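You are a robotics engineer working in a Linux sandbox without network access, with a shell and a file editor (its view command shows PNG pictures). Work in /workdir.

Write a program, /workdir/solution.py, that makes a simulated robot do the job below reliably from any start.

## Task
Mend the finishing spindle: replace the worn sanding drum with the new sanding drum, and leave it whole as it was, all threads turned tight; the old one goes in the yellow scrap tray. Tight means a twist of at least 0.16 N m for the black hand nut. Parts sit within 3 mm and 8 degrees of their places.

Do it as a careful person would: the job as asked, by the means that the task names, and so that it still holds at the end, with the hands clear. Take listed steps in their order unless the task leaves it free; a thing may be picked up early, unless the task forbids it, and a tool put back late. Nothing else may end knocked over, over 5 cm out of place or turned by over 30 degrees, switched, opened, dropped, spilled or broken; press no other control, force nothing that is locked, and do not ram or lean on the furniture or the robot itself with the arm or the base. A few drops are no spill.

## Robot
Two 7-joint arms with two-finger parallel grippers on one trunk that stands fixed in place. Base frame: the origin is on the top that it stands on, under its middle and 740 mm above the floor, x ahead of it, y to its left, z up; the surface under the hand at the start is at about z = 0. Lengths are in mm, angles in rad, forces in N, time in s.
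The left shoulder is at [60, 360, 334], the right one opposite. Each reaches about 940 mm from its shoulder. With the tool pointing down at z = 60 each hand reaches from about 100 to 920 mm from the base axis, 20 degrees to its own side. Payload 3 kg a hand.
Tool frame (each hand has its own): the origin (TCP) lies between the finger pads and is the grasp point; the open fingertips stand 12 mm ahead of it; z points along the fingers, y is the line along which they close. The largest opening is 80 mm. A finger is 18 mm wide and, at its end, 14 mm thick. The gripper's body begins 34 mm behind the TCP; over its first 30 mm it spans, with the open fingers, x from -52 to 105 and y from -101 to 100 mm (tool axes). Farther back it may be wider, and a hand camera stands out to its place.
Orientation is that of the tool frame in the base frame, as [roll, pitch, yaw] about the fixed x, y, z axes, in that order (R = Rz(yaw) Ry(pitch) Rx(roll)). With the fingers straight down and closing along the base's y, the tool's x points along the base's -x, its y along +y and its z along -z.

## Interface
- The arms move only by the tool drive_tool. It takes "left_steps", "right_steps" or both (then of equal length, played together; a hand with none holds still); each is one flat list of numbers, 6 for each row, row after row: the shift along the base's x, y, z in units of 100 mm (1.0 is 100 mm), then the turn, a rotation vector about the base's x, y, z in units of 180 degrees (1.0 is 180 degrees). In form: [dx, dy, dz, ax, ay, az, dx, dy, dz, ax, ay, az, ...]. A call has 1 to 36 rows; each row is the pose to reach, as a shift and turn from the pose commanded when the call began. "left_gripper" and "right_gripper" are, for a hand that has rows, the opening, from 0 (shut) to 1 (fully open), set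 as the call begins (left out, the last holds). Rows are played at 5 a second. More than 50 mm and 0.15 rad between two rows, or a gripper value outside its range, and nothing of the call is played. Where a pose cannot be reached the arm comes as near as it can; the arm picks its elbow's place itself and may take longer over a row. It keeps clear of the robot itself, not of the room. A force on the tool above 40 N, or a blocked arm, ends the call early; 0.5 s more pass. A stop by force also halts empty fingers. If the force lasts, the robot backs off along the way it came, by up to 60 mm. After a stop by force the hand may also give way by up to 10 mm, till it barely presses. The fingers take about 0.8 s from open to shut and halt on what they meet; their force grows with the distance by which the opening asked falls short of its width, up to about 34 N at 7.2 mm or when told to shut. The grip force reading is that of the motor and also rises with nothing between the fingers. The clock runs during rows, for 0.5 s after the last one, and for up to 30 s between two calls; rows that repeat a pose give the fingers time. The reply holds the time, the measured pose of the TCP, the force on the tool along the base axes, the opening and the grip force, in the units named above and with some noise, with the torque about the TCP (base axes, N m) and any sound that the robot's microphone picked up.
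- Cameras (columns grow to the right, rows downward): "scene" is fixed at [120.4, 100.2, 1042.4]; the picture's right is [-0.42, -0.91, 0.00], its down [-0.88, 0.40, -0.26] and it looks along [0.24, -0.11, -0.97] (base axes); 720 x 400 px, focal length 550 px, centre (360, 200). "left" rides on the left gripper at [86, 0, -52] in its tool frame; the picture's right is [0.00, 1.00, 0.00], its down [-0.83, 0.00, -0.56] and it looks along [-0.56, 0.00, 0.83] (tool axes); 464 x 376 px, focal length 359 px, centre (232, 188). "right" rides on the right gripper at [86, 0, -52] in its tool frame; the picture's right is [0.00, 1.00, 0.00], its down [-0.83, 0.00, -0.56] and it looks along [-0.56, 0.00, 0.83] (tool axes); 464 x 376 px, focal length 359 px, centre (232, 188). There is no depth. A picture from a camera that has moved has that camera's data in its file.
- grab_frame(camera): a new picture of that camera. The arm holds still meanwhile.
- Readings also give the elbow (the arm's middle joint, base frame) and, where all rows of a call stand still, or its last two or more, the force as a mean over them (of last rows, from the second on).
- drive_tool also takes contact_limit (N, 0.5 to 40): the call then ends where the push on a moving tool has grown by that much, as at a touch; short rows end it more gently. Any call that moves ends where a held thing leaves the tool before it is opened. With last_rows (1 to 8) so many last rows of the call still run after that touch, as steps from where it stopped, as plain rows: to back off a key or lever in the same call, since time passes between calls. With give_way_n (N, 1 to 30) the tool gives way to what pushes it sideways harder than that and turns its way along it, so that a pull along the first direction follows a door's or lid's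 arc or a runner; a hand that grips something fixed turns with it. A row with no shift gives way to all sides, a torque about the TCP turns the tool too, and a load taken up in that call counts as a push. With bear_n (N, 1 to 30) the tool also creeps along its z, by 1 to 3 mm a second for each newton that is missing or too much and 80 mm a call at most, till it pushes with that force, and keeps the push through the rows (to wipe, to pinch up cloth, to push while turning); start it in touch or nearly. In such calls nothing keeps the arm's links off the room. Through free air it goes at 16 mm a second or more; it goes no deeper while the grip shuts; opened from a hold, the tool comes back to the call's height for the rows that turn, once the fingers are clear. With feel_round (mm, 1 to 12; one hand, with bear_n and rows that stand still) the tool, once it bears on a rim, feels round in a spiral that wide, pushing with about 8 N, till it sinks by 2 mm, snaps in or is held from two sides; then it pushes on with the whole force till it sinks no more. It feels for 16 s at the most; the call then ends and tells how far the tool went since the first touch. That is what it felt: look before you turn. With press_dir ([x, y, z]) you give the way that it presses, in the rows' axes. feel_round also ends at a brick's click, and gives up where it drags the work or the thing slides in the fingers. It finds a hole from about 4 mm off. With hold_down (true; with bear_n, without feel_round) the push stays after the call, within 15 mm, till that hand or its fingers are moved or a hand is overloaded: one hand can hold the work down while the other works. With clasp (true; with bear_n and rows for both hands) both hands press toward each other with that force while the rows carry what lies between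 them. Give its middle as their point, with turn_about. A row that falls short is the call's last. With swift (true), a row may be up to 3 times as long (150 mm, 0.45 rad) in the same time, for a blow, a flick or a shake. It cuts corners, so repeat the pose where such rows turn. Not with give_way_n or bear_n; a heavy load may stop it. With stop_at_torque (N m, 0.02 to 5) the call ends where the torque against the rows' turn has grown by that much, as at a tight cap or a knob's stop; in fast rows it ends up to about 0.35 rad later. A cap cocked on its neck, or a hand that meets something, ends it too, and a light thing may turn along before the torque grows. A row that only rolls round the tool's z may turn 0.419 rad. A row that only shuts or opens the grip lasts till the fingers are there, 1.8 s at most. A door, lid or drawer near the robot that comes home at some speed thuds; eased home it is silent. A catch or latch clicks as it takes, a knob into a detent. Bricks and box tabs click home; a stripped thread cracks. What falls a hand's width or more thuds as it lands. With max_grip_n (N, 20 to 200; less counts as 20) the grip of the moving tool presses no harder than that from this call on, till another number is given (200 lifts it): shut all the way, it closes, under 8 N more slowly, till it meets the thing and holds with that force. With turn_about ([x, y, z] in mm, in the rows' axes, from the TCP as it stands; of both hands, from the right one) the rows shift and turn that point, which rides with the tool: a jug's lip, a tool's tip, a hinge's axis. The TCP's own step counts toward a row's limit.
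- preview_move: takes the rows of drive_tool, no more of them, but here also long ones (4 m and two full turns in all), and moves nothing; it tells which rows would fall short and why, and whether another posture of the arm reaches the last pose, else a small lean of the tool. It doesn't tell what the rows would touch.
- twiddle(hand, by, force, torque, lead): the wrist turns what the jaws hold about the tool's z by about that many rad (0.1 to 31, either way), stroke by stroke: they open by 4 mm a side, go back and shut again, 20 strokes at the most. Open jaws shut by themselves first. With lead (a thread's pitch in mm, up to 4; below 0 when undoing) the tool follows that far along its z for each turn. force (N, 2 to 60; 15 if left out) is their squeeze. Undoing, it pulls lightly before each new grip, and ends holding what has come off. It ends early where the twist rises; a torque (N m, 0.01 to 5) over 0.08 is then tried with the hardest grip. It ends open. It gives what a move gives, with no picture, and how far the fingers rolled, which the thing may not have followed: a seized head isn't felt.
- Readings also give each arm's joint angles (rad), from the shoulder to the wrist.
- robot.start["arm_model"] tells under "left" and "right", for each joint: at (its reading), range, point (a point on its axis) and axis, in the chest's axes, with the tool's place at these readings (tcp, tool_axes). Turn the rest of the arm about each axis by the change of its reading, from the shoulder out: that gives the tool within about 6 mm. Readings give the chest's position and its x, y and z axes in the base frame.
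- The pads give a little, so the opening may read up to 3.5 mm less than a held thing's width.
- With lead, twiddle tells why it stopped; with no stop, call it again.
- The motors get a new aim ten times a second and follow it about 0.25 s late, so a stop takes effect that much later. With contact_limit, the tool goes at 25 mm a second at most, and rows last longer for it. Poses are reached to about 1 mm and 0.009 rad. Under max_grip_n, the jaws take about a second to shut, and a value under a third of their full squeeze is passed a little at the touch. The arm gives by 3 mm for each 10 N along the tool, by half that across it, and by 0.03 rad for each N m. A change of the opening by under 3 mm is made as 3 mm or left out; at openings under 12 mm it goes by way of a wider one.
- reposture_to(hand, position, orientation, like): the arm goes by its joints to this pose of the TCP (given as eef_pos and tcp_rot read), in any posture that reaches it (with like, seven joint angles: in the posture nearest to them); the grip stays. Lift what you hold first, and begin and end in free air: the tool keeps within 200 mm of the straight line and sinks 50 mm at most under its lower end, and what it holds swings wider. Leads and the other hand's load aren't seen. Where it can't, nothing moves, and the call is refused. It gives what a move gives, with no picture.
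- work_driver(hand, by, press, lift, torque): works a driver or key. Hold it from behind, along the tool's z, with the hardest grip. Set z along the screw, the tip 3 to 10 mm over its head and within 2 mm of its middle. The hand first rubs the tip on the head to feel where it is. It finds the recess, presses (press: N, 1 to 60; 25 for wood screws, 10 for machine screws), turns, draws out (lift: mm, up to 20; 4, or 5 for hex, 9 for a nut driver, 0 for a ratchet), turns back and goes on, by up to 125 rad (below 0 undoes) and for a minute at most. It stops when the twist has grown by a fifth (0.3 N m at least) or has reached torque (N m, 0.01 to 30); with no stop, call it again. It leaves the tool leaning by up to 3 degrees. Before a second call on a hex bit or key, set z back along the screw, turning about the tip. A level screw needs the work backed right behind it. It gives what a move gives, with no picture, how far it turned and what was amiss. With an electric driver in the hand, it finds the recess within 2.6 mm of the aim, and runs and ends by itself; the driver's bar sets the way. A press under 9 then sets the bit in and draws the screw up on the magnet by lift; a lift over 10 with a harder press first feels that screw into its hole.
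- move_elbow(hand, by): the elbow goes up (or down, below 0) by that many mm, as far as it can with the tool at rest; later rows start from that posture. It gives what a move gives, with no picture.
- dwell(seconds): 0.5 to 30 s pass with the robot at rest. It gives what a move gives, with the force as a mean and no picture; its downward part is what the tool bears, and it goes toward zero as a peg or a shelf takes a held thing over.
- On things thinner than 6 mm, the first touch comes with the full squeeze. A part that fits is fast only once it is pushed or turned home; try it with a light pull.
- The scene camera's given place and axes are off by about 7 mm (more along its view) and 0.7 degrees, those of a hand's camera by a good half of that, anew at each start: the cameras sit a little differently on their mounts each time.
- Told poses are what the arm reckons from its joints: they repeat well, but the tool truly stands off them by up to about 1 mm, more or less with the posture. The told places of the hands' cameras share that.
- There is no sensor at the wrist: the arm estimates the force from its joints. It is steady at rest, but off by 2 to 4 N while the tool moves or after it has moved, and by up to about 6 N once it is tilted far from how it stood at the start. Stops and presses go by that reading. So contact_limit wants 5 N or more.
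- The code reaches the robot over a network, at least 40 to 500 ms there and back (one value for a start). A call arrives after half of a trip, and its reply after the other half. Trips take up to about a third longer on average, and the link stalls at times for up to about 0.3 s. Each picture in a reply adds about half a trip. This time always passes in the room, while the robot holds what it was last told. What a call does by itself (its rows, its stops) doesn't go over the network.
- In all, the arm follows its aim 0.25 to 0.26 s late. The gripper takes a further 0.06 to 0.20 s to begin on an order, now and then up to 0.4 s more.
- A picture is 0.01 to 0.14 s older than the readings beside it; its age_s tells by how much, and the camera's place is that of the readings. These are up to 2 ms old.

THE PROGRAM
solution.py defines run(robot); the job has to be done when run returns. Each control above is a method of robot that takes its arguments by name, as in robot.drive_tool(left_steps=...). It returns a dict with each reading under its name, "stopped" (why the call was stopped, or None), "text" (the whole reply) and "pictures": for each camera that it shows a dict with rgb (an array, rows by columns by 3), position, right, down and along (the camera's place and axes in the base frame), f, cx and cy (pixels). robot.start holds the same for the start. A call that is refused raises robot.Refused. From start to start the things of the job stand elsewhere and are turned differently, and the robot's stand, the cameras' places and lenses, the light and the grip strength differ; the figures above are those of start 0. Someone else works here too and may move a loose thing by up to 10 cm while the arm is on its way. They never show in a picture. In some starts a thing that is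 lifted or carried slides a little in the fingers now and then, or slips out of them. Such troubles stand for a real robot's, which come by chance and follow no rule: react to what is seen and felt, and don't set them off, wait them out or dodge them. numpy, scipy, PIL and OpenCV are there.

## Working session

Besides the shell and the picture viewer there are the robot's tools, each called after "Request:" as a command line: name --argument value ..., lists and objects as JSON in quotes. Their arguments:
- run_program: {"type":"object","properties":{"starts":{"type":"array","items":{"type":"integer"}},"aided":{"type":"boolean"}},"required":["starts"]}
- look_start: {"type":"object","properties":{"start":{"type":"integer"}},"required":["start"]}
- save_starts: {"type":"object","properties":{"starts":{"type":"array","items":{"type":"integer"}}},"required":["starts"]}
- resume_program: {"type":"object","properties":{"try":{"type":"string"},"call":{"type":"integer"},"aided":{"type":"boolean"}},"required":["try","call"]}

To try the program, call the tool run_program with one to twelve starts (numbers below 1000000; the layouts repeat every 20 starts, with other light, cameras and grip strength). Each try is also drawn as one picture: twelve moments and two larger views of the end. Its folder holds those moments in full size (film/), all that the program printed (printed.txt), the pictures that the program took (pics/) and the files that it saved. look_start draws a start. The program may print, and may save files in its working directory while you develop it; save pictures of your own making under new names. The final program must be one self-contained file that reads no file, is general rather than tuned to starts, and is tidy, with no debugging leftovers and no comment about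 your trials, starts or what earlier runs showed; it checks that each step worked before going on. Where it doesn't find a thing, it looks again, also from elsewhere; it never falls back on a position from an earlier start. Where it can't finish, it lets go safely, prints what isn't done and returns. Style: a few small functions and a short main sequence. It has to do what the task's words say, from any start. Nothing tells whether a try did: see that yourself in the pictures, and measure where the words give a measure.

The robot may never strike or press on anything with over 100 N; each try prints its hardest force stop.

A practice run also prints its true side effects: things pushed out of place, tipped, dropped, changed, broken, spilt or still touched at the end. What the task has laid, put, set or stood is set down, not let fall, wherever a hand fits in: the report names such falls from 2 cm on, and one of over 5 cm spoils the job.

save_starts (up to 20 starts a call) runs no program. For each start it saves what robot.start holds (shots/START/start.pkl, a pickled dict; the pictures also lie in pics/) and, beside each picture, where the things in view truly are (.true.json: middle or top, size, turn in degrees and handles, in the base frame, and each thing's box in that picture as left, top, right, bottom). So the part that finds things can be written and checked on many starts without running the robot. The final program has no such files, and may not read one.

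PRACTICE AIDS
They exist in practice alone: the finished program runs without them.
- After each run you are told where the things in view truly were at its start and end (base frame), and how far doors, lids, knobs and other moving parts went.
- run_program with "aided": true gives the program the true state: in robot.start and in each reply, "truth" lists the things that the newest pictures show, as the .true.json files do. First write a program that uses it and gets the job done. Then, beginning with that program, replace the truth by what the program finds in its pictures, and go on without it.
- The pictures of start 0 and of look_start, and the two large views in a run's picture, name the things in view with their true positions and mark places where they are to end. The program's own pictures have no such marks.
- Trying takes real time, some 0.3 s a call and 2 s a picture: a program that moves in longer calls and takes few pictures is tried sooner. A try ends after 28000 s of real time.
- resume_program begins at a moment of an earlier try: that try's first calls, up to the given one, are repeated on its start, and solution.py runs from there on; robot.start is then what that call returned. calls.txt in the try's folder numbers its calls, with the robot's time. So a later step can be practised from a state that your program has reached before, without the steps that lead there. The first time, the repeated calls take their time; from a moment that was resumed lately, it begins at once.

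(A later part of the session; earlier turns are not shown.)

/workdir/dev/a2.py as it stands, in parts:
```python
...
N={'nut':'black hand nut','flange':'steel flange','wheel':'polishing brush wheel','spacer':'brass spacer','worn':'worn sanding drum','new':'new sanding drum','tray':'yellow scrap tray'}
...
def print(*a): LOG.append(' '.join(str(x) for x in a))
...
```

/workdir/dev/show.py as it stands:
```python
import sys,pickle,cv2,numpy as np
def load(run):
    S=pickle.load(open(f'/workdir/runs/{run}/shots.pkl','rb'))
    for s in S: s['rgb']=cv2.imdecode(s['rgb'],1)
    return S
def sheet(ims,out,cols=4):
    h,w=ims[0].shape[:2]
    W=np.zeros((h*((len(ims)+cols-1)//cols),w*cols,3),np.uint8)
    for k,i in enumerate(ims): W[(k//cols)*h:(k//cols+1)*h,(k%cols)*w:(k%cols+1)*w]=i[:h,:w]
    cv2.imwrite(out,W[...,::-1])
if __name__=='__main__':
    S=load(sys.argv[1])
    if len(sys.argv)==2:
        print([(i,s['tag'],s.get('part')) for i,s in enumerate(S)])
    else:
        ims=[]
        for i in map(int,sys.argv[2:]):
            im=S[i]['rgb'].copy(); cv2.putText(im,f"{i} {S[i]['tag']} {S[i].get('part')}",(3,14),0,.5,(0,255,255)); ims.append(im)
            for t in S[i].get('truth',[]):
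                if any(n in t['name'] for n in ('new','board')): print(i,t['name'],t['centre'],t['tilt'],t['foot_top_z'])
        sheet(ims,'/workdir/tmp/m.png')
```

Request:
run_program --starts '[2,3,4,5,6,7,8,10]' --aided true

```text
start 2: the program ran to its end; ended at 710 s after 276 calls; force stops 0; side effects: none; picture: runs/021_start2/film.png
truly, at the start (base frame, mm): new sanding drum middle [222.0, -72.0, 27.0], turned 106.0 degrees; polishing brush wheel middle [370.0, 110.0, 104.0], turned -90.0 degrees; steel flange middle [370.0, 110.0, 126.0], turned -90.0 degrees; black hand nut middle [370.0, 110.0, 141.0], turned -90.0 degrees; worn sanding drum middle [370.0, 110.0, 55.0], turned -90.0 degrees; scrap tray top [425.0, -65.0, 16.0], turned -90.0 degrees; spindle leaflet middle [634.0, 56.0, 133.0], turned -92.0 degrees; yellow scrap tray middle [425.0, -65.0, 25.0], turned -90.0 degrees; spindle stand middle [370.0, 110.0, 77.0], turned -90.0 degrees; blue work t-shirt middle [482.0, 593.0, 44.0], its own corners (two of the hem, then the upper outer ends) [[388.0, 585.0, 4.0], [492.0, 612.0, 2.0], [401.0, 464.0, 12.0], [413.0, 652.0, 1.0]], the middle of its top edge [592.0, 561.0, 4.0], 12% lying open; spindle board middle [370.0, 110.0, 6.0], turned -90.0 degrees; orange buffing cloth middle [486.0, -319.0, 15.0], its own corners [[435.0, -299.0, 1.0], [372.0, -352.0, 12.0], [586.0, -287.0, 1.0], [544.0, -218.0, 1.0]], 30% lying open
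truly, at the end (base frame, mm): new sanding drum middle [370.0, 110.0, 55.0], turned 172.0 degrees; brass spacer middle [371.0, 110.0, 79.0], turned -78.0 degrees; polishing brush wheel middle [370.0, 110.0, 104.0], turned -91.0 degrees; steel flange middle [371.0, 110.0, 126.0], turned -90.0 degrees; black hand nut middle [370.0, 110.0, 141.0], turned 85.0 degrees; worn sanding drum middle [426.0, -65.0, 33.0], turned -89.0 degrees; scrap tray top [425.0, -65.0, 16.0], turned -90.0 degrees
['DONE']

start 3: the program ran to its end; ended at 786 s after 273 calls; force stops 0; side effects: none; picture: runs/021_start3/film.png
truly, at the start (base frame, mm): new sanding drum middle [284.0, -148.0, 29.0], turned 69.0 degrees; polishing brush wheel middle [370.0, 10.0, 104.0], turned -90.0 degrees; steel flange middle [370.0, 10.0, 126.0], turned -90.0 degrees; black hand nut middle [370.0, 10.0, 141.0], turned -90.0 degrees; worn sanding drum middle [370.0, 10.0, 55.0], turned -90.0 degrees; scrap tray top [425.0, -165.0, 16.0], turned -90.0 degrees; spindle leaflet middle [635.0, 10.0, 133.0], turned -91.0 degrees; orange buffing cloth middle [486.0, -419.0, 15.0], its own corners [[435.0, -399.0, 1.0], [372.0, -452.0, 12.0], [586.0, -387.0, 1.0], [544.0, -318.0, 1.0]], 30% lying open; yellow scrap tray middle [425.0, -165.0, 25.0], turned -90.0 degrees
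truly, at the end (base frame, mm): new sanding drum middle [370.0, 10.0, 55.0], turned 139.0 degrees; brass spacer middle [370.0, 10.0, 79.0], turned -84.0 degrees; polishing brush wheel middle [370.0, 10.0, 104.0], turned -90.0 degrees; steel flange middle [370.0, 10.0, 126.0], turned -90.0 degrees; black hand nut middle [370.0, 10.0, 141.0], turned 90.0 degrees; worn sanding drum middle [425.0, -165.0, 33.0], turned -89.0 degrees; scrap tray top [425.0, -165.0, 16.0], turned -90.0 degrees; orange buffing cloth middle [486.0, -419.0, 15.0], its own corners [[435.0, -399.0, 1.0], [372.0, -452.0, 12.0], [586.0, -387.0, 1.0], [544.0, -318.0, 1.0]], 30% lying open
['DONE']

start 4: the program ran to its end; ended at 727 s after 277 calls; force stops 0; side effects: none; picture: runs/021_start4/film.png
truly, at the start (base frame, mm): new sanding drum middle [205.0, -120.0, 29.0], turned 142.0 degrees; polishing brush wheel middle [270.0, 10.0, 104.0], turned -90.0 degrees; steel flange middle [270.0, 10.0, 126.0], turned -90.0 degrees; black hand nut middle [270.0, 10.0, 141.0], turned -90.0 degrees; scrap tray top [325.0, -165.0, 16.0], turned -90.0 degrees; spindle leaflet middle [539.0, -6.0, 133.0], turned -90.0 degrees; yellow scrap tray middle [325.0, -165.0, 25.0], turned -90.0 degrees; orange buffing cloth middle [386.0, -419.0, 15.0], its own corners [[335.0, -399.0, 1.0], [272.0, -452.0, 12.0], [486.0, -387.0, 1.0], [444.0, -318.0, 1.0]], 30% lying open; spindle stand middle [270.0, 10.0, 77.0], turned -90.0 degrees; spindle board middle [270.0, 10.0, 6.0], turned -90.0 degrees
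truly, at the end (base frame, mm): new sanding drum middle [270.0, 10.0, 55.0], turned -146.0 degrees; brass spacer middle [271.0, 10.0, 79.0], turned -77.0 degrees; polishing brush wheel middle [270.0, 10.0, 104.0], turned -89.0 degrees; steel flange middle [270.0, 10.0, 126.0], turned -90.0 degrees; black hand nut middle [270.0, 10.0, 141.0], turned 88.0 degrees; worn sanding drum middle [325.0, -165.0, 33.0], turned -89.0 degrees; scrap tray top [325.0, -165.0, 16.0], turned -90.0 degrees; blue work t-shirt middle [382.0, 493.0, 44.0], its own corners (two of the hem, then the upper outer ends) [[288.0, 485.0, 4.0], [392.0, 512.0, 2.0], [301.0, 364.0, 12.0], [313.0, 552.0, 1.0]], the middle of its top edge [492.0, 461.0, 4.0], 12% lying open; orange buffing cloth middle [386.0, -419.0, 15.0], its own corners [[335.0, -399.0, 1.0], [272.0, -452.0, 12.0], [486.0, -387.0, 1.0], [444.0, -318.0, 1.0]], 30% lying open
['STUCK new', 'DONE']

start 5: the program ran to its end; ended at 814 s after 288 calls; force stops 0; side effects: none; picture: runs/021_start5/film.png
truly, at the start (base frame, mm): new sanding drum middle [235.0, -125.0, 29.0], turned -90.0 degrees; polishing brush wheel middle [320.0, 10.0, 104.0], turned -90.0 degrees; steel flange middle [320.0, 10.0, 126.0], turned -90.0 degrees; black hand nut middle [320.0, 10.0, 141.0], turned -90.0 degrees; scrap tray top [375.0, -165.0, 16.0], turned -90.0 degrees; spindle leaflet middle [583.0, 12.0, 133.0], turned -88.0 degrees; orange buffing cloth middle [436.0, -419.0, 15.0], its own corners [[385.0, -399.0, 1.0], [322.0, -452.0, 12.0], [536.0, -387.0, 1.0], [494.0, -318.0, 1.0]], 30% lying open; yellow scrap tray middle [375.0, -165.0, 25.0], turned -90.0 degrees; blue work t-shirt middle [432.0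, 493.0, 44.0], its own corners (two of the hem, then the upper outer ends) [[338.0, 485.0, 4.0], [443.0, 511.0, 2.0], [351.0, 364.0, 12.0], [363.0, 552.0, 1.0]], the middle of its top edge [542.0, 461.0, 4.0], 12% lying open; spindle stand middle [320.0, 10.0, 77.0], turned -90.0 degrees
truly, at the end (base frame, mm): new sanding drum middle [320.0, 10.0, 55.0], turned -20.0 degrees; brass spacer middle [320.0, 10.0, 79.0], turned -77.0 degrees; polishing brush wheel middle [320.0, 10.0, 104.0], turned -90.0 degrees; steel flange middle [320.0, 10.0, 126.0], turned -91.0 degrees; black hand nut middle [320.0, 9.0, 141.0], turned 66.0 degrees; worn sanding drum middle [374.0, -165.0, 33.0], turned -88.0 degrees; scrap tray top [375.0, -165.0, 16.0], turned -90.0 degrees; blue work t-shirt middle [432.0, 493.0, 44.0], its own corners (two of the hem, then the upper outer ends) [[338.0, 485.0, 4.0], [443.0, 511.0, 2.0], [351.0, 364.0, 12.0], [363.0, 552.0, 1.0]], the middle of its top edge [542.0, 461.0, 4.0], 12% lying open; orange buffing cloth middle [436.0, -419.0, 15.0], its own corners [[385.0, -399.0, 1.0], [322.0, -452.0, 12.0], [536.0, -387.0, 1.0], [494.0, -318.0, 1.0]], 30% lying open
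['MOVED new [ 235. -125.   12.] [ 252. -20', 'STUCK new', 'STUCK new', 'STUCK new', 'STUCK new', 'DONE']

start 6: the program ran to its end; ended at 727 s after 287 calls; force stops 0; side effects: none; picture: runs/021_start6/film.png
truly, at the start (base frame, mm): new sanding drum middle [248.0, -217.0, 29.0], turned -123.0 degrees; polishing brush wheel middle [370.0, -40.0, 104.0], turned -90.0 degrees; steel flange middle [370.0, -40.0, 126.0], turned -90.0 degrees; black hand nut middle [370.0, -40.0, 141.0], turned -90.0 degrees; worn sanding drum middle [370.0, -40.0, 55.0], turned -90.0 degrees; scrap tray top [425.0, -215.0, 16.0], turned -90.0 degrees; orange buffing cloth middle [486.0, -469.0, 15.0], its own corners [[435.0, -449.0, 1.0], [372.0, -502.0, 12.0], [586.0, -437.0, 1.0], [544.0, -368.0, 1.0]], 30% lying open; spindle leaflet middle [628.0, -48.0, 133.0], turned -89.0 degrees; spindle stand middle [370.0, -40.0, 77.0], turned -90.0 degrees; yellow scrap tray middle [425.0, -215.0, 25.0], turned -90.0 degrees; spindle board middle [370.0, -40.0, 6.0], turned -90.0 degrees
truly, at the end (base frame, mm): new sanding drum middle [371.0, -40.0, 55.0], turned -54.0 degrees; brass spacer middle [370.0, -41.0, 79.0], turned -77.0 degrees; polishing brush wheel middle [370.0, -40.0, 104.0], turned -92.0 degrees; steel flange middle [370.0, -40.0, 126.0], turned -89.0 degrees; black hand nut middle [370.0, -40.0, 141.0], turned 83.0 degrees; worn sanding drum middle [426.0, -215.0, 33.0], turned -89.0 degrees; scrap tray top [425.0, -215.0, 16.0], turned -90.0 degrees; blue work t-shirt middle [482.0, 443.0, 44.0], its own corners (two of the hem, then the upper outer ends) [[388.0, 435.0, 4.0], [492.0, 462.0, 2.0], [401.0, 314.0, 12.0],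 [413.0, 502.0, 1.0]], the middle of its top edge [592.0, 411.0, 4.0], 12% lying open; orange buffing cloth middle [486.0, -469.0, 15.0], its own corners [[435.0, -449.0, 1.0], [372.0, -502.0, 12.0], [586.0, -437.0, 1.0], [544.0, -368.0, 1.0]], 30% lying open
['STUCK spacer', 'LOST wheel [255.6 169.8  80.4] 32.6', 'DONE']

start 7: the program ran to its end; ended at 473 s after 158 calls; force stops 0; side effects: none; picture: runs/021_start7/film.png
truly, at the start (base frame, mm): new sanding drum middle [246.0, -122.0, 29.0], turned -86.0 degrees; polishing brush wheel middle [370.0, 60.0, 104.0], turned -90.0 degrees; steel flange middle [370.0, 60.0, 126.0], turned -90.0 degrees; black hand nut middle [370.0, 60.0, 141.0], turned -90.0 degrees; scrap tray top [425.0, -115.0, 16.0], turned -90.0 degrees; spindle leaflet middle [634.0, 72.0, 133.0], turned -88.0 degrees; yellow scrap tray middle [425.0, -115.0, 25.0], turned -90.0 degrees; orange buffing cloth middle [486.0, -369.0, 15.0], its own corners [[435.0, -349.0, 1.0], [372.0, -402.0, 12.0], [586.0, -337.0, 1.0], [544.0, -268.0, 1.0]], 30% lying open; blue work t-shirt middle [482.0, 543.0, 44.0], its own corners (two of the hem, then the upper outer ends) [[388.0, 535.0, 4.0], [492.0, 562.0, 2.0], [401.0, 414.0, 12.0], [413.0, 602.0, 1.0]], the middle of its top edge [592.0, 511.0, 4.0], 12% lying open; spindle stand middle [370.0, 60.0, 77.0], turned -90.0 degrees; spindle board middle [370.0, 60.0, 6.0], turned -90.0 degrees
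truly, at the end (base frame, mm): new sanding drum middle [312.0, -148.0, 29.0], turned -85.0 degrees; polishing brush wheel middle [256.0, 170.0, 30.0], turned -90.0 degrees; black hand nut middle [344.0, 284.0, 22.0], turned -92.0 degrees; yellow scrap tray middle [425.0, -115.0, 25.0], turned -90.0 degrees; spindle stand middle [370.0, 60.0, 77.0], turned -90.0 degrees; spindle board middle [370.0, 60.0, 6.0], turned -90.0 degrees; orange buffing cloth middle [486.0, -369.0, 15.0], its own corners [[435.0, -349.0, 1.0], [372.0, -402.0, 12.0], [586.0, -337.0, 1.0], [544.0, -268.0, 1.0]], 30% lying open; spindle leaflet middle [634.0, 72.0, 133.0], turned -88.0 degrees
['MOVED new [ 246. -122.   12.] [ 311. -14', 'MISSED', 'MISSED', 'GAVE UP']

start 8: the program ran to its end; ended at 676 s after 273 calls; force stops 0; side effects: none; picture: runs/021_start8/film.png
truly, at the start (base frame, mm): new sanding drum middle [301.0, 10.0, 29.0], turned 50.0 degrees; polishing brush wheel middle [370.0, 160.0, 104.0], turned -90.0 degrees; steel flange middle [370.0, 160.0, 126.0], turned -90.0 degrees; black hand nut middle [370.0, 160.0, 141.0], turned -90.0 degrees; worn sanding drum middle [370.0, 160.0, 55.0], turned -90.0 degrees; scrap tray top [425.0, -15.0, 16.0], turned -90.0 degrees; blue work t-shirt middle [482.0, 643.0, 44.0], its own corners (two of the hem, then the upper outer ends) [[388.0, 635.0, 4.0], [492.0, 662.0, 2.0], [401.0, 514.0, 12.0], [413.0, 702.0, 1.0]], the middle of its top edge [592.0, 611.0, 4.0], 12% lying open; spindle leaflet middle [628.0, 220.0, 133.0], turned -91.0 degrees; yellow scrap tray middle [425.0, -15.0, 25.0], turned -90.0 degrees; orange buffing cloth middle [486.0, -269.0, 15.0], its own corners [[435.0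, -249.0, 1.0], [372.0, -302.0, 12.0], [586.0, -237.0, 1.0], [544.0, -168.0, 1.0]], 30% lying open; spindle stand middle [370.0, 160.0, 77.0], turned -90.0 degrees; spindle board middle [370.0, 160.0, 6.0], turned -90.0 degrees
truly, at the end (base frame, mm): new sanding drum middle [370.0, 160.0, 55.0], turned 122.0 degrees; brass spacer middle [371.0, 160.0, 79.0], turned -78.0 degrees; polishing brush wheel middle [370.0, 160.0, 104.0], turned -91.0 degrees; steel flange middle [370.0, 160.0, 126.0], turned -90.0 degrees; black hand nut middle [370.0, 160.0, 141.0], turned 91.0 degrees; worn sanding drum middle [424.0, -15.0, 33.0], turned -89.0 degrees; scrap tray top [425.0, -15.0, 16.0], turned -90.0 degrees; blue work t-shirt middle [482.0, 643.0, 44.0], its own corners (two of the hem, then the upper outer ends) [[388.0, 635.0, 4.0], [492.0, 662.0, 2.0], [401.0, 514.0, 12.0], [413.0, 702.0, 1.0]], the middle of its top edge [592.0, 611.0, 4.0], 12% lying open
['DONE']

start 10: the program ran to its end; ended at 681 s after 272 calls; force stops 0; side effects: none; picture: runs/021_start10/film.png
truly, at the start (base frame, mm): new sanding drum middle [216.0, -122.0, 25.0], turned -139.0 degrees; brass spacer middle [370.0, 60.0, 79.0], turned -90.0 degrees; polishing brush wheel middle [370.0, 60.0, 104.0], turned -90.0 degrees; steel flange middle [370.0, 60.0, 126.0], turned -90.0 degrees; black hand nut middle [370.0, 60.0, 141.0], turned -90.0 degrees; worn sanding drum middle [370.0, 60.0, 55.0], turned -90.0 degrees; scrap tray top [425.0, -115.0, 16.0], turned -90.0 degrees; spindle leaflet middle [637.0, 44.0, 133.0], turned -92.0 degrees; yellow scrap tray middle [425.0, -115.0, 25.0], turned -90.0 degrees; orange buffing cloth middle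 [486.0, -369.0, 15.0], its own corners [[435.0, -349.0, 1.0], [372.0, -402.0, 12.0], [586.0, -337.0, 1.0], [544.0, -268.0, 1.0]], 30% lying open; spindle stand middle [370.0, 60.0, 77.0], turned -90.0 degrees; spindle board middle [370.0, 60.0, 6.0], turned -90.0 degrees; blue work t-shirt middle [482.0, 543.0, 44.0], its own corners (two of the hem, then the upper outer ends) [[388.0, 535.0, 4.0], [492.0, 562.0, 2.0], [401.0, 414.0, 12.0], [413.0, 602.0, 1.0]], the middle of its top edge [592.0, 511.0, 4.0], 12% lying open
truly, at the end (base frame, mm): new sanding drum middle [370.0, 59.0, 55.0], turned -75.0 degrees; brass spacer middle [370.0, 59.0, 79.0], turned -75.0 degrees; polishing brush wheel middle [370.0, 59.0, 104.0], turned -90.0 degrees; steel flange middle [370.0, 60.0, 126.0], turned -89.0 degrees; black hand nut middle [370.0, 60.0, 141.0], turned 90.0 degrees; worn sanding drum middle [425.0, -115.0, 33.0], turned -89.0 degrees; scrap tray top [425.0, -116.0, 16.0], turned -90.0 degrees; blue work t-shirt middle [482.0, 543.0, 44.0], its own corners (two of the hem, then the upper outer ends) [[388.0, 535.0, 4.0], [492.0, 562.0, 2.0], [401.0, 414.0, 12.0], [413.0, 602.0, 1.0]], the middle of its top edge [592.0, 511.0, 4.0], 12% lying open; orange buffing cloth middle [486.0, -369.0, 15.0], its own corners [[435.0, -349.0, 1.0], [372.0, -402.0, 12.0], [586.0, -337.0, 1.0], [544.0, -268.0, 1.0]], 30% lying open
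['DONE']
```

```bash
cd /workdir; for s in 4 5 6 7; do echo == $s; grep -v "scene " runs/021_start$s/log.txt | grep -E -B3 -A4 "^(STUCK|LOST|MISSED|MOVED|BLOCKED)" | grep -v "force on the tool changed" | cut -c1-170; done; grep -h "heard" runs/021*/log.txt | cut -c1-150
```

```text
== 4
424.7 above new w 51.4 gf 25.6 rel (array([ -0.3,  -2.5, -10. ]), 0, [270.0, 11.0, 168.0])
   seat at 86.19999999999999 [ 0.7 -0.8] [-0.7 -0.3 -1.1] [-0.2 -0.4 -2. ]
427.1 seated new w 51.4 gf 25.7 rel (array([  0. ,  -2.7, -10.2]), 0, [271.0, 10.0, 142.0])
STUCK new
   seat at -1.4000000000000057 [-0.2  0.1] [-0.2 -0.4 -2. ] [-1.6 -0.6 -0.2]
431.8 seated new w 51.4 gf 26.1 rel (array([-0.1, -3.6, -9.6]), 0, [270.0, 10.0, 55.0])
436.1 on new w 75.5 gf 0.0 rel (array([ -9.3, -57.9, -44.7]), 0, [270.0, 10.0, 55.0])
449.6 lifted spacer w 26.6 gf 26.0 rel (array([  0.2,  -3.7, -10.3]), 0, [315.0, 114.0, 48.0])
== 5
405.4 before put worn w 52.7 gf 26.4 rel (array([ -0.7,  -0.3, -12.7]), 0, [374.0, -165.0, 45.0])
   touch at [ 0.3  0.1 -0.2]
411.2 put worn w 74.5 gf 0.1 rel (array([ -1. ,  -1.5, -57.5]), 0, [374.0, -166.0, 33.0])
MOVED new [ 235. -125.   12.] [ 252. -209.   12.]
433.7 lifted new w 51.3 gf 26.6 rel (array([ -0.8,  -0.7, -13.4]), 0, [251.0, -210.0, 59.0])
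442.2 before put new w 51.3 gf 26.4 rel (array([ -0.5,  -0.2, -13.1]), 0, [365.0, 189.0, 41.0])
   touch at [ 0.9 -1.   0.2]
448.1 put new w 75.1 gf 0.0 rel (array([ -0.5,  -1.3, -57.7]), 0, [365.0, 188.0, 29.0])
--
475.2 above new w 51.8 gf 25.7 rel (array([ -0.9,  -2.9, -10.6]), 0, [319.0, 11.0, 167.0])
   seat at 86.5 [-0.2 -0.6] [-4.6  0.2  0.3] [-1.7 -2.5 -0.2]
480.7 seated new w 51.8 gf 25.5 rel (array([ -0.9,  -2.5, -10.5]), 1, [320.0, 10.0, 142.0])
STUCK new
   seat at 44.3 [ 0.  -0.5] [-1.7 -2.5 -0.2] [-3.6 -4.7 -0.4]
484.2 seated new w 51.8 gf 25.3 rel (array([ -1.1,  -3.6, -11.3]), 1, [320.0, 9.0, 99.0])
STUCK new
   seat at 37.599999999999994 [ 0.1 -0.4] [-3.6 -4.7 -0.4] [-2.4 -3.3  0.2]
486.3 seated new w 51.8 gf 25.2 rel (array([ -1.2,  -3.7, -10.6]), 1, [320.0, 9.0, 93.0])
STUCK new
   seat at 26.400000000000006 [ 0.  -0.5] [-2.4 -3.3  0.2] [-3.  -4.4  0.7]
488.8 seated new w 51.8 gf 25.8 rel (array([ -1.1,  -2.6, -11.4]), 1, [320.0, 10.0, 81.0])
STUCK new
   seat at 1.2999999999999972 [0.1 0.3] [-3.  -4.4  0.7] [-2.4 -3.4  0.9]
491.7 seated new w 51.6 gf 24.7 rel (array([ -1.2,  -3.4, -10.3]), 0, [320.0, 10.0, 57.0])
497.0 on new w 74.8 gf 0.1 rel (array([-10.5, -58.2, -47.3]), 0, [320.0, 10.0, 55.0])
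512.1 lifted spacer w 25.4 gf 27.5 rel (array([-0.6, -2.9, -9.6]), 0, [365.0, 114.0, 49.0])
== 6
440.5 above spacer w 25.5 gf 24.1 rel (array([-0.4, -3.6, -9. ]), 1, [370.0, -41.0, 158.0])
   seat at 52.400000000000006 [0.2 0.8] [-0.4 -3.7 -1.7] [-0.2 -2.7 -2.7]
442.8 seated spacer w 25.5 gf 24.2 rel (array([-0.6, -4.4, -8.9]), 2, [370.0, -41.0, 132.0])
STUCK spacer
   seat at -1.2999999999999972 [0.  0.1] [-0.2 -2.7 -2.7] [-0.6 -2.4 -2.1]
446.4 seated spacer w 25.5 gf 24.4 rel (array([-0.4, -3.7, -8.2]), 0, [370.0, -41.0, 79.0])
450.4 on spacer w 47.6 gf 0.0 rel (array([ -9.5, -57.8, -42.5]), 0, [370.0, -41.0, 79.0])
   ! 474.5 right  [255.6 169.8  80.4] ['stopped in row 4 (right hand): the held thing left the tool; the commanded pose is now the measured one']
474.5 lifted wheel w 32.6 gf 0.1 rel (array([ -3.6,   4.2, -50.4]), 0, [252.0, 174.0, 30.0])
LOST wheel [255.6 169.8  80.4] 32.6
482.0 lost wheel w 79.6 gf 0.0 rel (array([  -3.4,    4.6, -299.9]), 0, [252.0, 174.0, 30.0])
493.0 lifted wheel w 41.5 gf 27.4 rel (array([  0. ,   0.3, -21.1]), 0, [252.0, 174.0, 59.0])
500.3 above wheel w 41.5 gf 27.4 rel (array([  1. ,   0. , -21.4]), 0, [371.0, -40.0, 167.0])
   seat at 0.09999999999999432 [ 0.2 -0.1] [0.8 0.6 0.3] [ 1.  -1.   0.4]
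== 7
425.9 before put worn w 52.5 gf 31.9 rel (array([  0.2,  -0.4, -12.8]), 0, [425.0, -115.0, 45.0])
   touch at [0.  0.  0.1]
431.9 put worn w 75.2 gf 0.0 rel (array([  0.2,   0. , -57.8]), 0, [425.0, -115.0, 33.0])
MOVED new [ 246. -122.   12.] [ 311. -149.   12.]
MISSED
MISSED
GAVE UP
```

```bash
cd /workdir; python3 - <<'EOF'
import sys; sys.path.insert(0,'dev')
from show import *
S=load('021_start7'); ims=[]
for i,s in enumerate(S):
    if s.get('part')=='new': print(i,s['tag'],s['p'],s['w'],[(t['centre'],t['tilt']) for t in s['truth'] if 'new' in t['name']]); ims.append(s['rgb'])
S=load('021_start2')
ims=ims[:4]+[s['rgb'] for s in S if s.get('part')=='new'][:4]
sheet(ims,'tmp/m.png')
# in-hand drift
import glob
for r in sorted(glob.glob('runs/021_*')):
    S=load(r[5:]); N={'nut':'black hand nut','flange':'steel flange','wheel':'polishing brush wheel','spacer':'brass spacer','worn':'worn sanding drum','new':'new sanding drum'}
    out=[]
    for s in S:
        if s['tag'] in('gripped','lifted','before put','above'):
            t=[t for t in s['truth'] if t['name']==N[s['part']]]
            if not t: continue
            rel=s['R'].T@(np.array(t[0]['centre'])-s['p'])
            if s['tag']=='gripped': r0=rel
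            elif np.linalg.norm(rel-r0)>2 or t[0]['tilt']>2: out.append((s['part'],s['tag'],(rel-r0).round(1).tolist(),t[0]['tilt']))
    print(r,out)
EOF
```

```text
41 hover [ 245.9 -121.8   91.9] 75.2 [([311.0, -149.0, 29.0], 0)]
42 hover [ 310.7 -149.    92.4] 75.2 [([311.0, -149.0, 29.0], 0)]
43 gripped [ 311.2 -148.8   42.1] 50.8 [([312.0, -148.0, 29.0], 0)]
44 hover [ 310.9 -148.9   92.1] 74.9 [([312.0, -148.0, 29.0], 0)]
45 gripped [ 311.9 -148.3   41.9] 50.8 [([312.0, -148.0, 29.0], 0)]
runs/021_start10 [('new', 'lifted', [-0.5, 0.3, 0.2], 9), ('new', 'before put', [-0.5, -0.3, 0.3], 9)]
runs/021_start2 [('nut', 'lifted', [-0.4, 0.7, 2.0], 1), ('new', 'lifted', [-0.9, 0.4, 2.6], 11), ('new', 'before put', [0.0, 0.4, 2.5], 10)]
runs/021_start3 []
runs/021_start4 [('new', 'before put', [-1.1, -0.2, -1.7], 0)]
runs/021_start5 []
runs/021_start6 [('wheel', 'lifted', [3.9, 4.0, 29.2], 0)]
runs/021_start7 []
runs/021_start8 []
```

View /workdir/tmp/m.png

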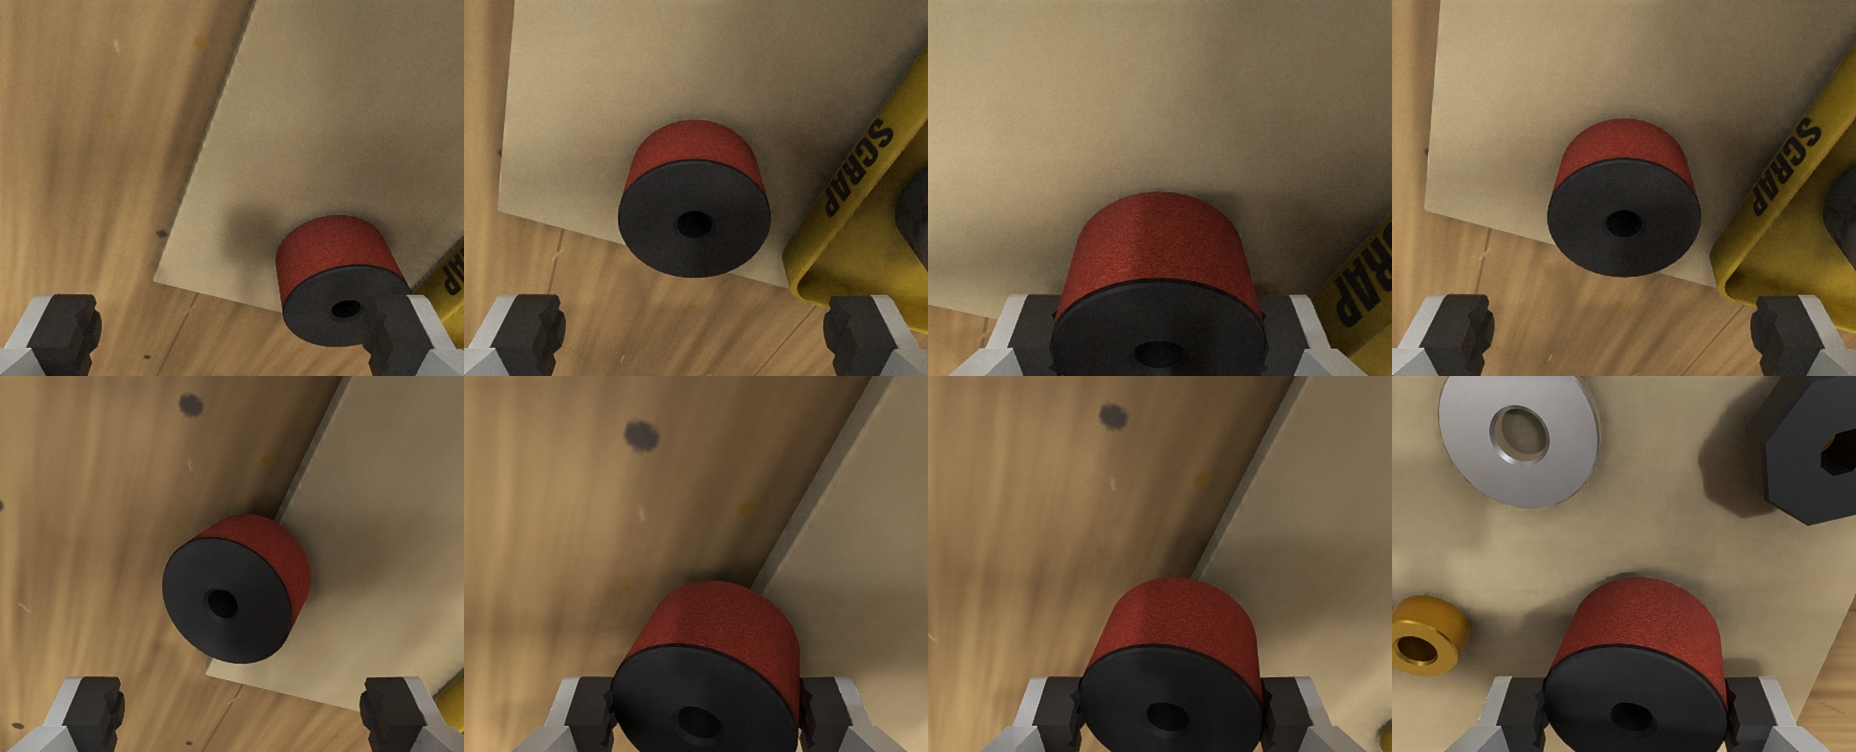

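```bash
cd /workdir; python3 - <<'EOF'
import sys; sys.path.insert(0,'dev')
from show import *
ims=[]
for r in ('021_start2','021_start3','021_start5','021_start8'):
    S=load(r)
    for arm in ('right','left'):
        s=[s for s in S if s['arm']==arm and s['tag']=='cal'][1]
        print(r,arm,s['w'],s['f'],s['cx'],s['cy'],s['rgb'].shape,(s['R'].T@(np.array(s['position'])-s['p'])).round(1),(s['R'].T@np.array(s['along'])).round(3))
        a=s['rgb'][270:,:130]; b=s['rgb'][270:,-130:]
        ims.append(cv2.resize(np.hstack([a,b]),None,fx=3.5,fy=3.5,interpolation=cv2.INTER_CUBIC))
sheet(ims,'tmp/m.png',2)
for t in S[0]['truth']: print(t['name'],t.get('size'))
for t in [s for s in S if s['tag']=='lifted' and s['part']=='spacer'][0]['truth']: print(t['name'],t.get('size'))
EOF
```

```text
021_start2 right 80.1 358.9 232.0 188.0 (376, 464, 3) [ 84.9   0.7 -52.4] [-0.562  0.001  0.827]
021_start2 left 80.1 358.9 232.0 188.0 (376, 464, 3) [ 86.9   0.9 -52.6] [-0.562  0.001  0.827]
021_start3 right 79.9 358.9 232.0 188.0 (376, 464, 3) [ 85.1   0.6 -52.5] [-0.562 -0.002  0.827]
021_start3 left 79.9 358.9 232.0 188.0 (376, 464, 3) [ 87.4   0.9 -53.6] [-0.562 -0.002  0.827]
021_start5 right 79.9 358.9 232.0 188.0 (376, 464, 3) [ 85.5   0.7 -52.6] [-0.562 -0.002  0.827]
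021_start5 left 79.9 358.9 232.0 188.0 (376, 464, 3) [ 87.4   1.2 -53.3] [-0.563 -0.003  0.827]
021_start8 right 79.9 358.9 232.0 188.0 (376, 464, 3) [ 85.1   0.5 -52.4] [-0.563 -0.001  0.827]
021_start8 left 79.9 358.9 232.0 188.0 (376, 464, 3) [ 87.3   0.7 -53.3] [-0.562 -0.     0.827]
new sanding drum [55.0, 55.0, 34.0]
polishing brush wheel [95.0, 95.0, 36.0]
steel flange [40.0, 40.0, 8.0]
black hand nut [38.0, 38.0, 20.0]
worn sanding drum [55.0, 55.0, 34.0]
scrap tray [124.0, 114.0]
blue work t-shirt None
yellow scrap tray [130.0, 120.0, 26.0]
spindle stand [150.0, 130.0, 130.0]
spindle board [520.0, 280.0, 12.0]
spindle leaflet [420.0, 193.0, 265.0]
new sanding drum [55.0, 55.0, 34.0]
brass spacer [28.0, 28.0, 14.0]
polishing brush wheel [95.0, 95.0, 36.0]
steel flange [40.0, 40.0, 8.0]
black hand nut [38.0, 38.0, 20.0]
worn sanding drum [55.0, 55.0, 34.0]
scrap tray [124.0, 114.0]
spindle stand [150.0, 130.0, 130.0]
spindle board [520.0, 280.0, 12.0]
yellow scrap tray [130.0, 120.0, 26.0]
spindle leaflet [420.0, 193.0, 265.0]
```

View /workdir/tmp/m.png

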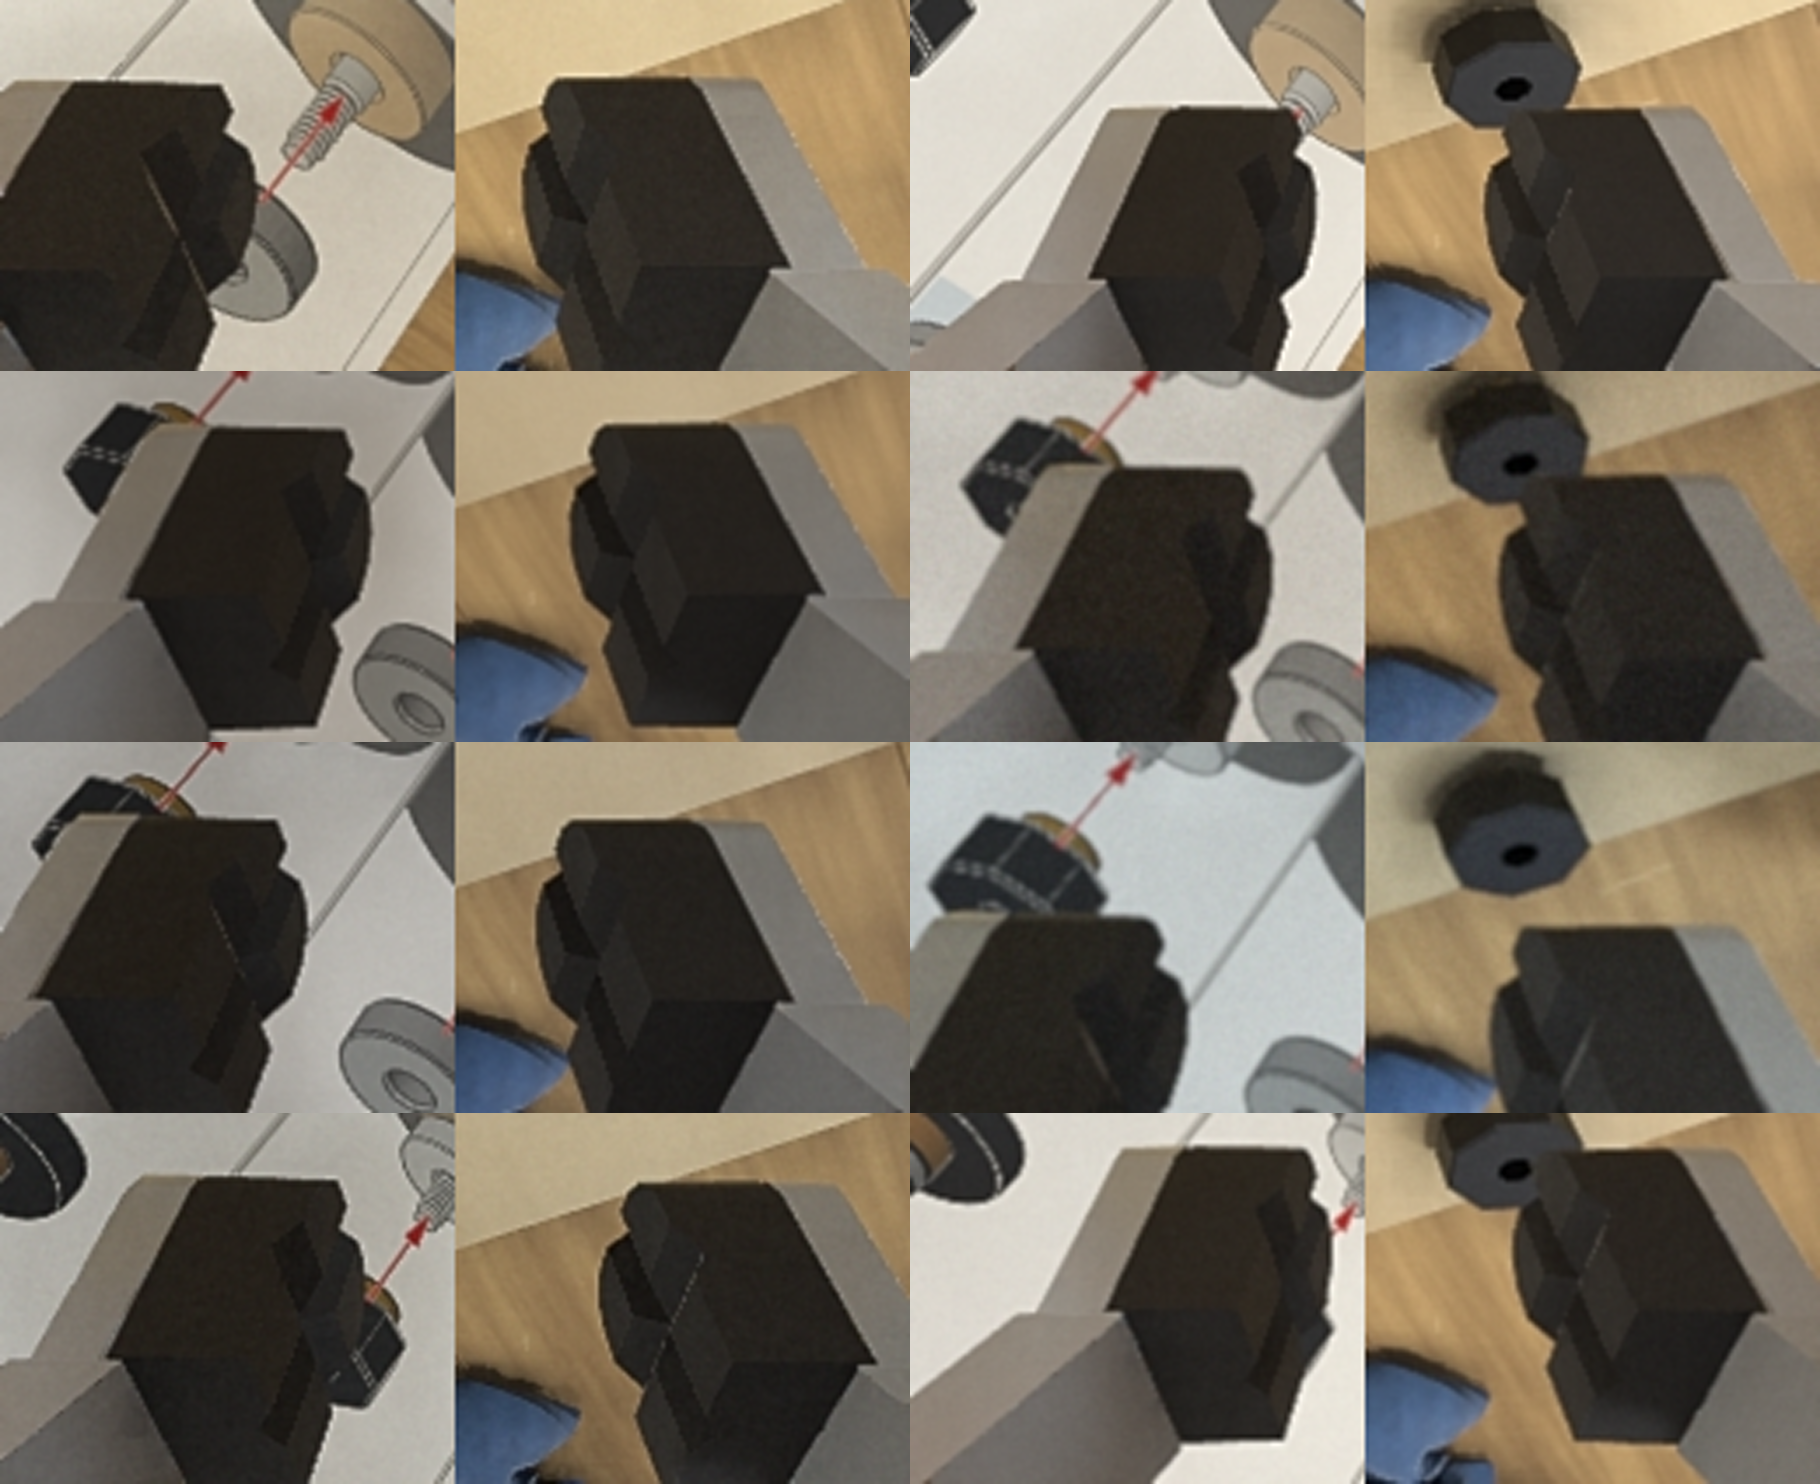

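```bash
cd /workdir; cat > dev/ds.py <<'EOF'
import sys,glob,pickle,cv2,numpy as np,os
sys.path.insert(0,'/workdir/dev')
from show import load,sheet
np.set_printoptions(precision=2,suppress=True,linewidth=200)
N={'nut':'black hand nut','flange':'steel flange','wheel':'polishing brush wheel','spacer':'brass spacer','worn':'worn sanding drum','new':'new sanding drum','tray':'yellow scrap tray','stand':'spindle stand','board':'spindle board'}
HH={'nut':20,'flange':8,'wheel':36,'spacer':14,'worn':34,'new':34}
def runs(pat='*'): return sorted(os.path.basename(os.path.dirname(p)) for p in glob.glob(f'/workdir/runs/{pat}/shots.pkl'))
def tr(s): return {k:t for t in s.get('truth') or [] for k in N if N[k]==t['name']}
def spindle(S):
    return np.array(tr(S[0])['nut']['centre'])*[1,1,0]
def proj(s,P):
    d=np.asarray(P,float)-s['position']; z=d@np.array(s['along'])
    return np.stack([s['cx']+s['f']*(d@np.array(s['right']))/z,s['cy']+s['f']*(d@np.array(s['down']))/z],-1)
EOF
python3 - <<'EOF'
import sys; sys.path.insert(0,'dev')
from ds import *
import matplotlib; matplotlib.use('Agg')
EOF
python3 - <<'EOF'
import sys; sys.path.insert(0,'/workdir/dev')
from ds import *
# contact sheet: each part at hover on board, over runs
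ims=[]
for r in runs():
    S=load(r)
    for k in ('nut','flange','wheel','spacer','worn','new'):
        c=[s for s in S if s['tag']=='hover' and s.get('part')==k and k in tr(s) and tr(s)[k]['centre'][2]<35]
        if not c: ims.append(np.zeros((150,150,3),np.uint8)); continue
        s=c[-1]; u,v=proj(s,np.array(tr(s)[k]['centre'])).astype(int)
        h={'wheel':130,'worn':100,'new':100}.get(k,75)
        im=cv2.copyMakeBorder(s['rgb'],200,200,200,200,0)[v+200-h:v+200+h,u+200-h:u+200+h]
        ims.append(cv2.resize(im,(150,150),interpolation=cv2.INTER_AREA))
sheet(ims,'tmp/m.png',12)
EOF
```

```text
Traceback (most recent call last):
  File "<stdin>", line 3, in <module>
ModuleNotFoundError: No module named 'matplotlib'
```

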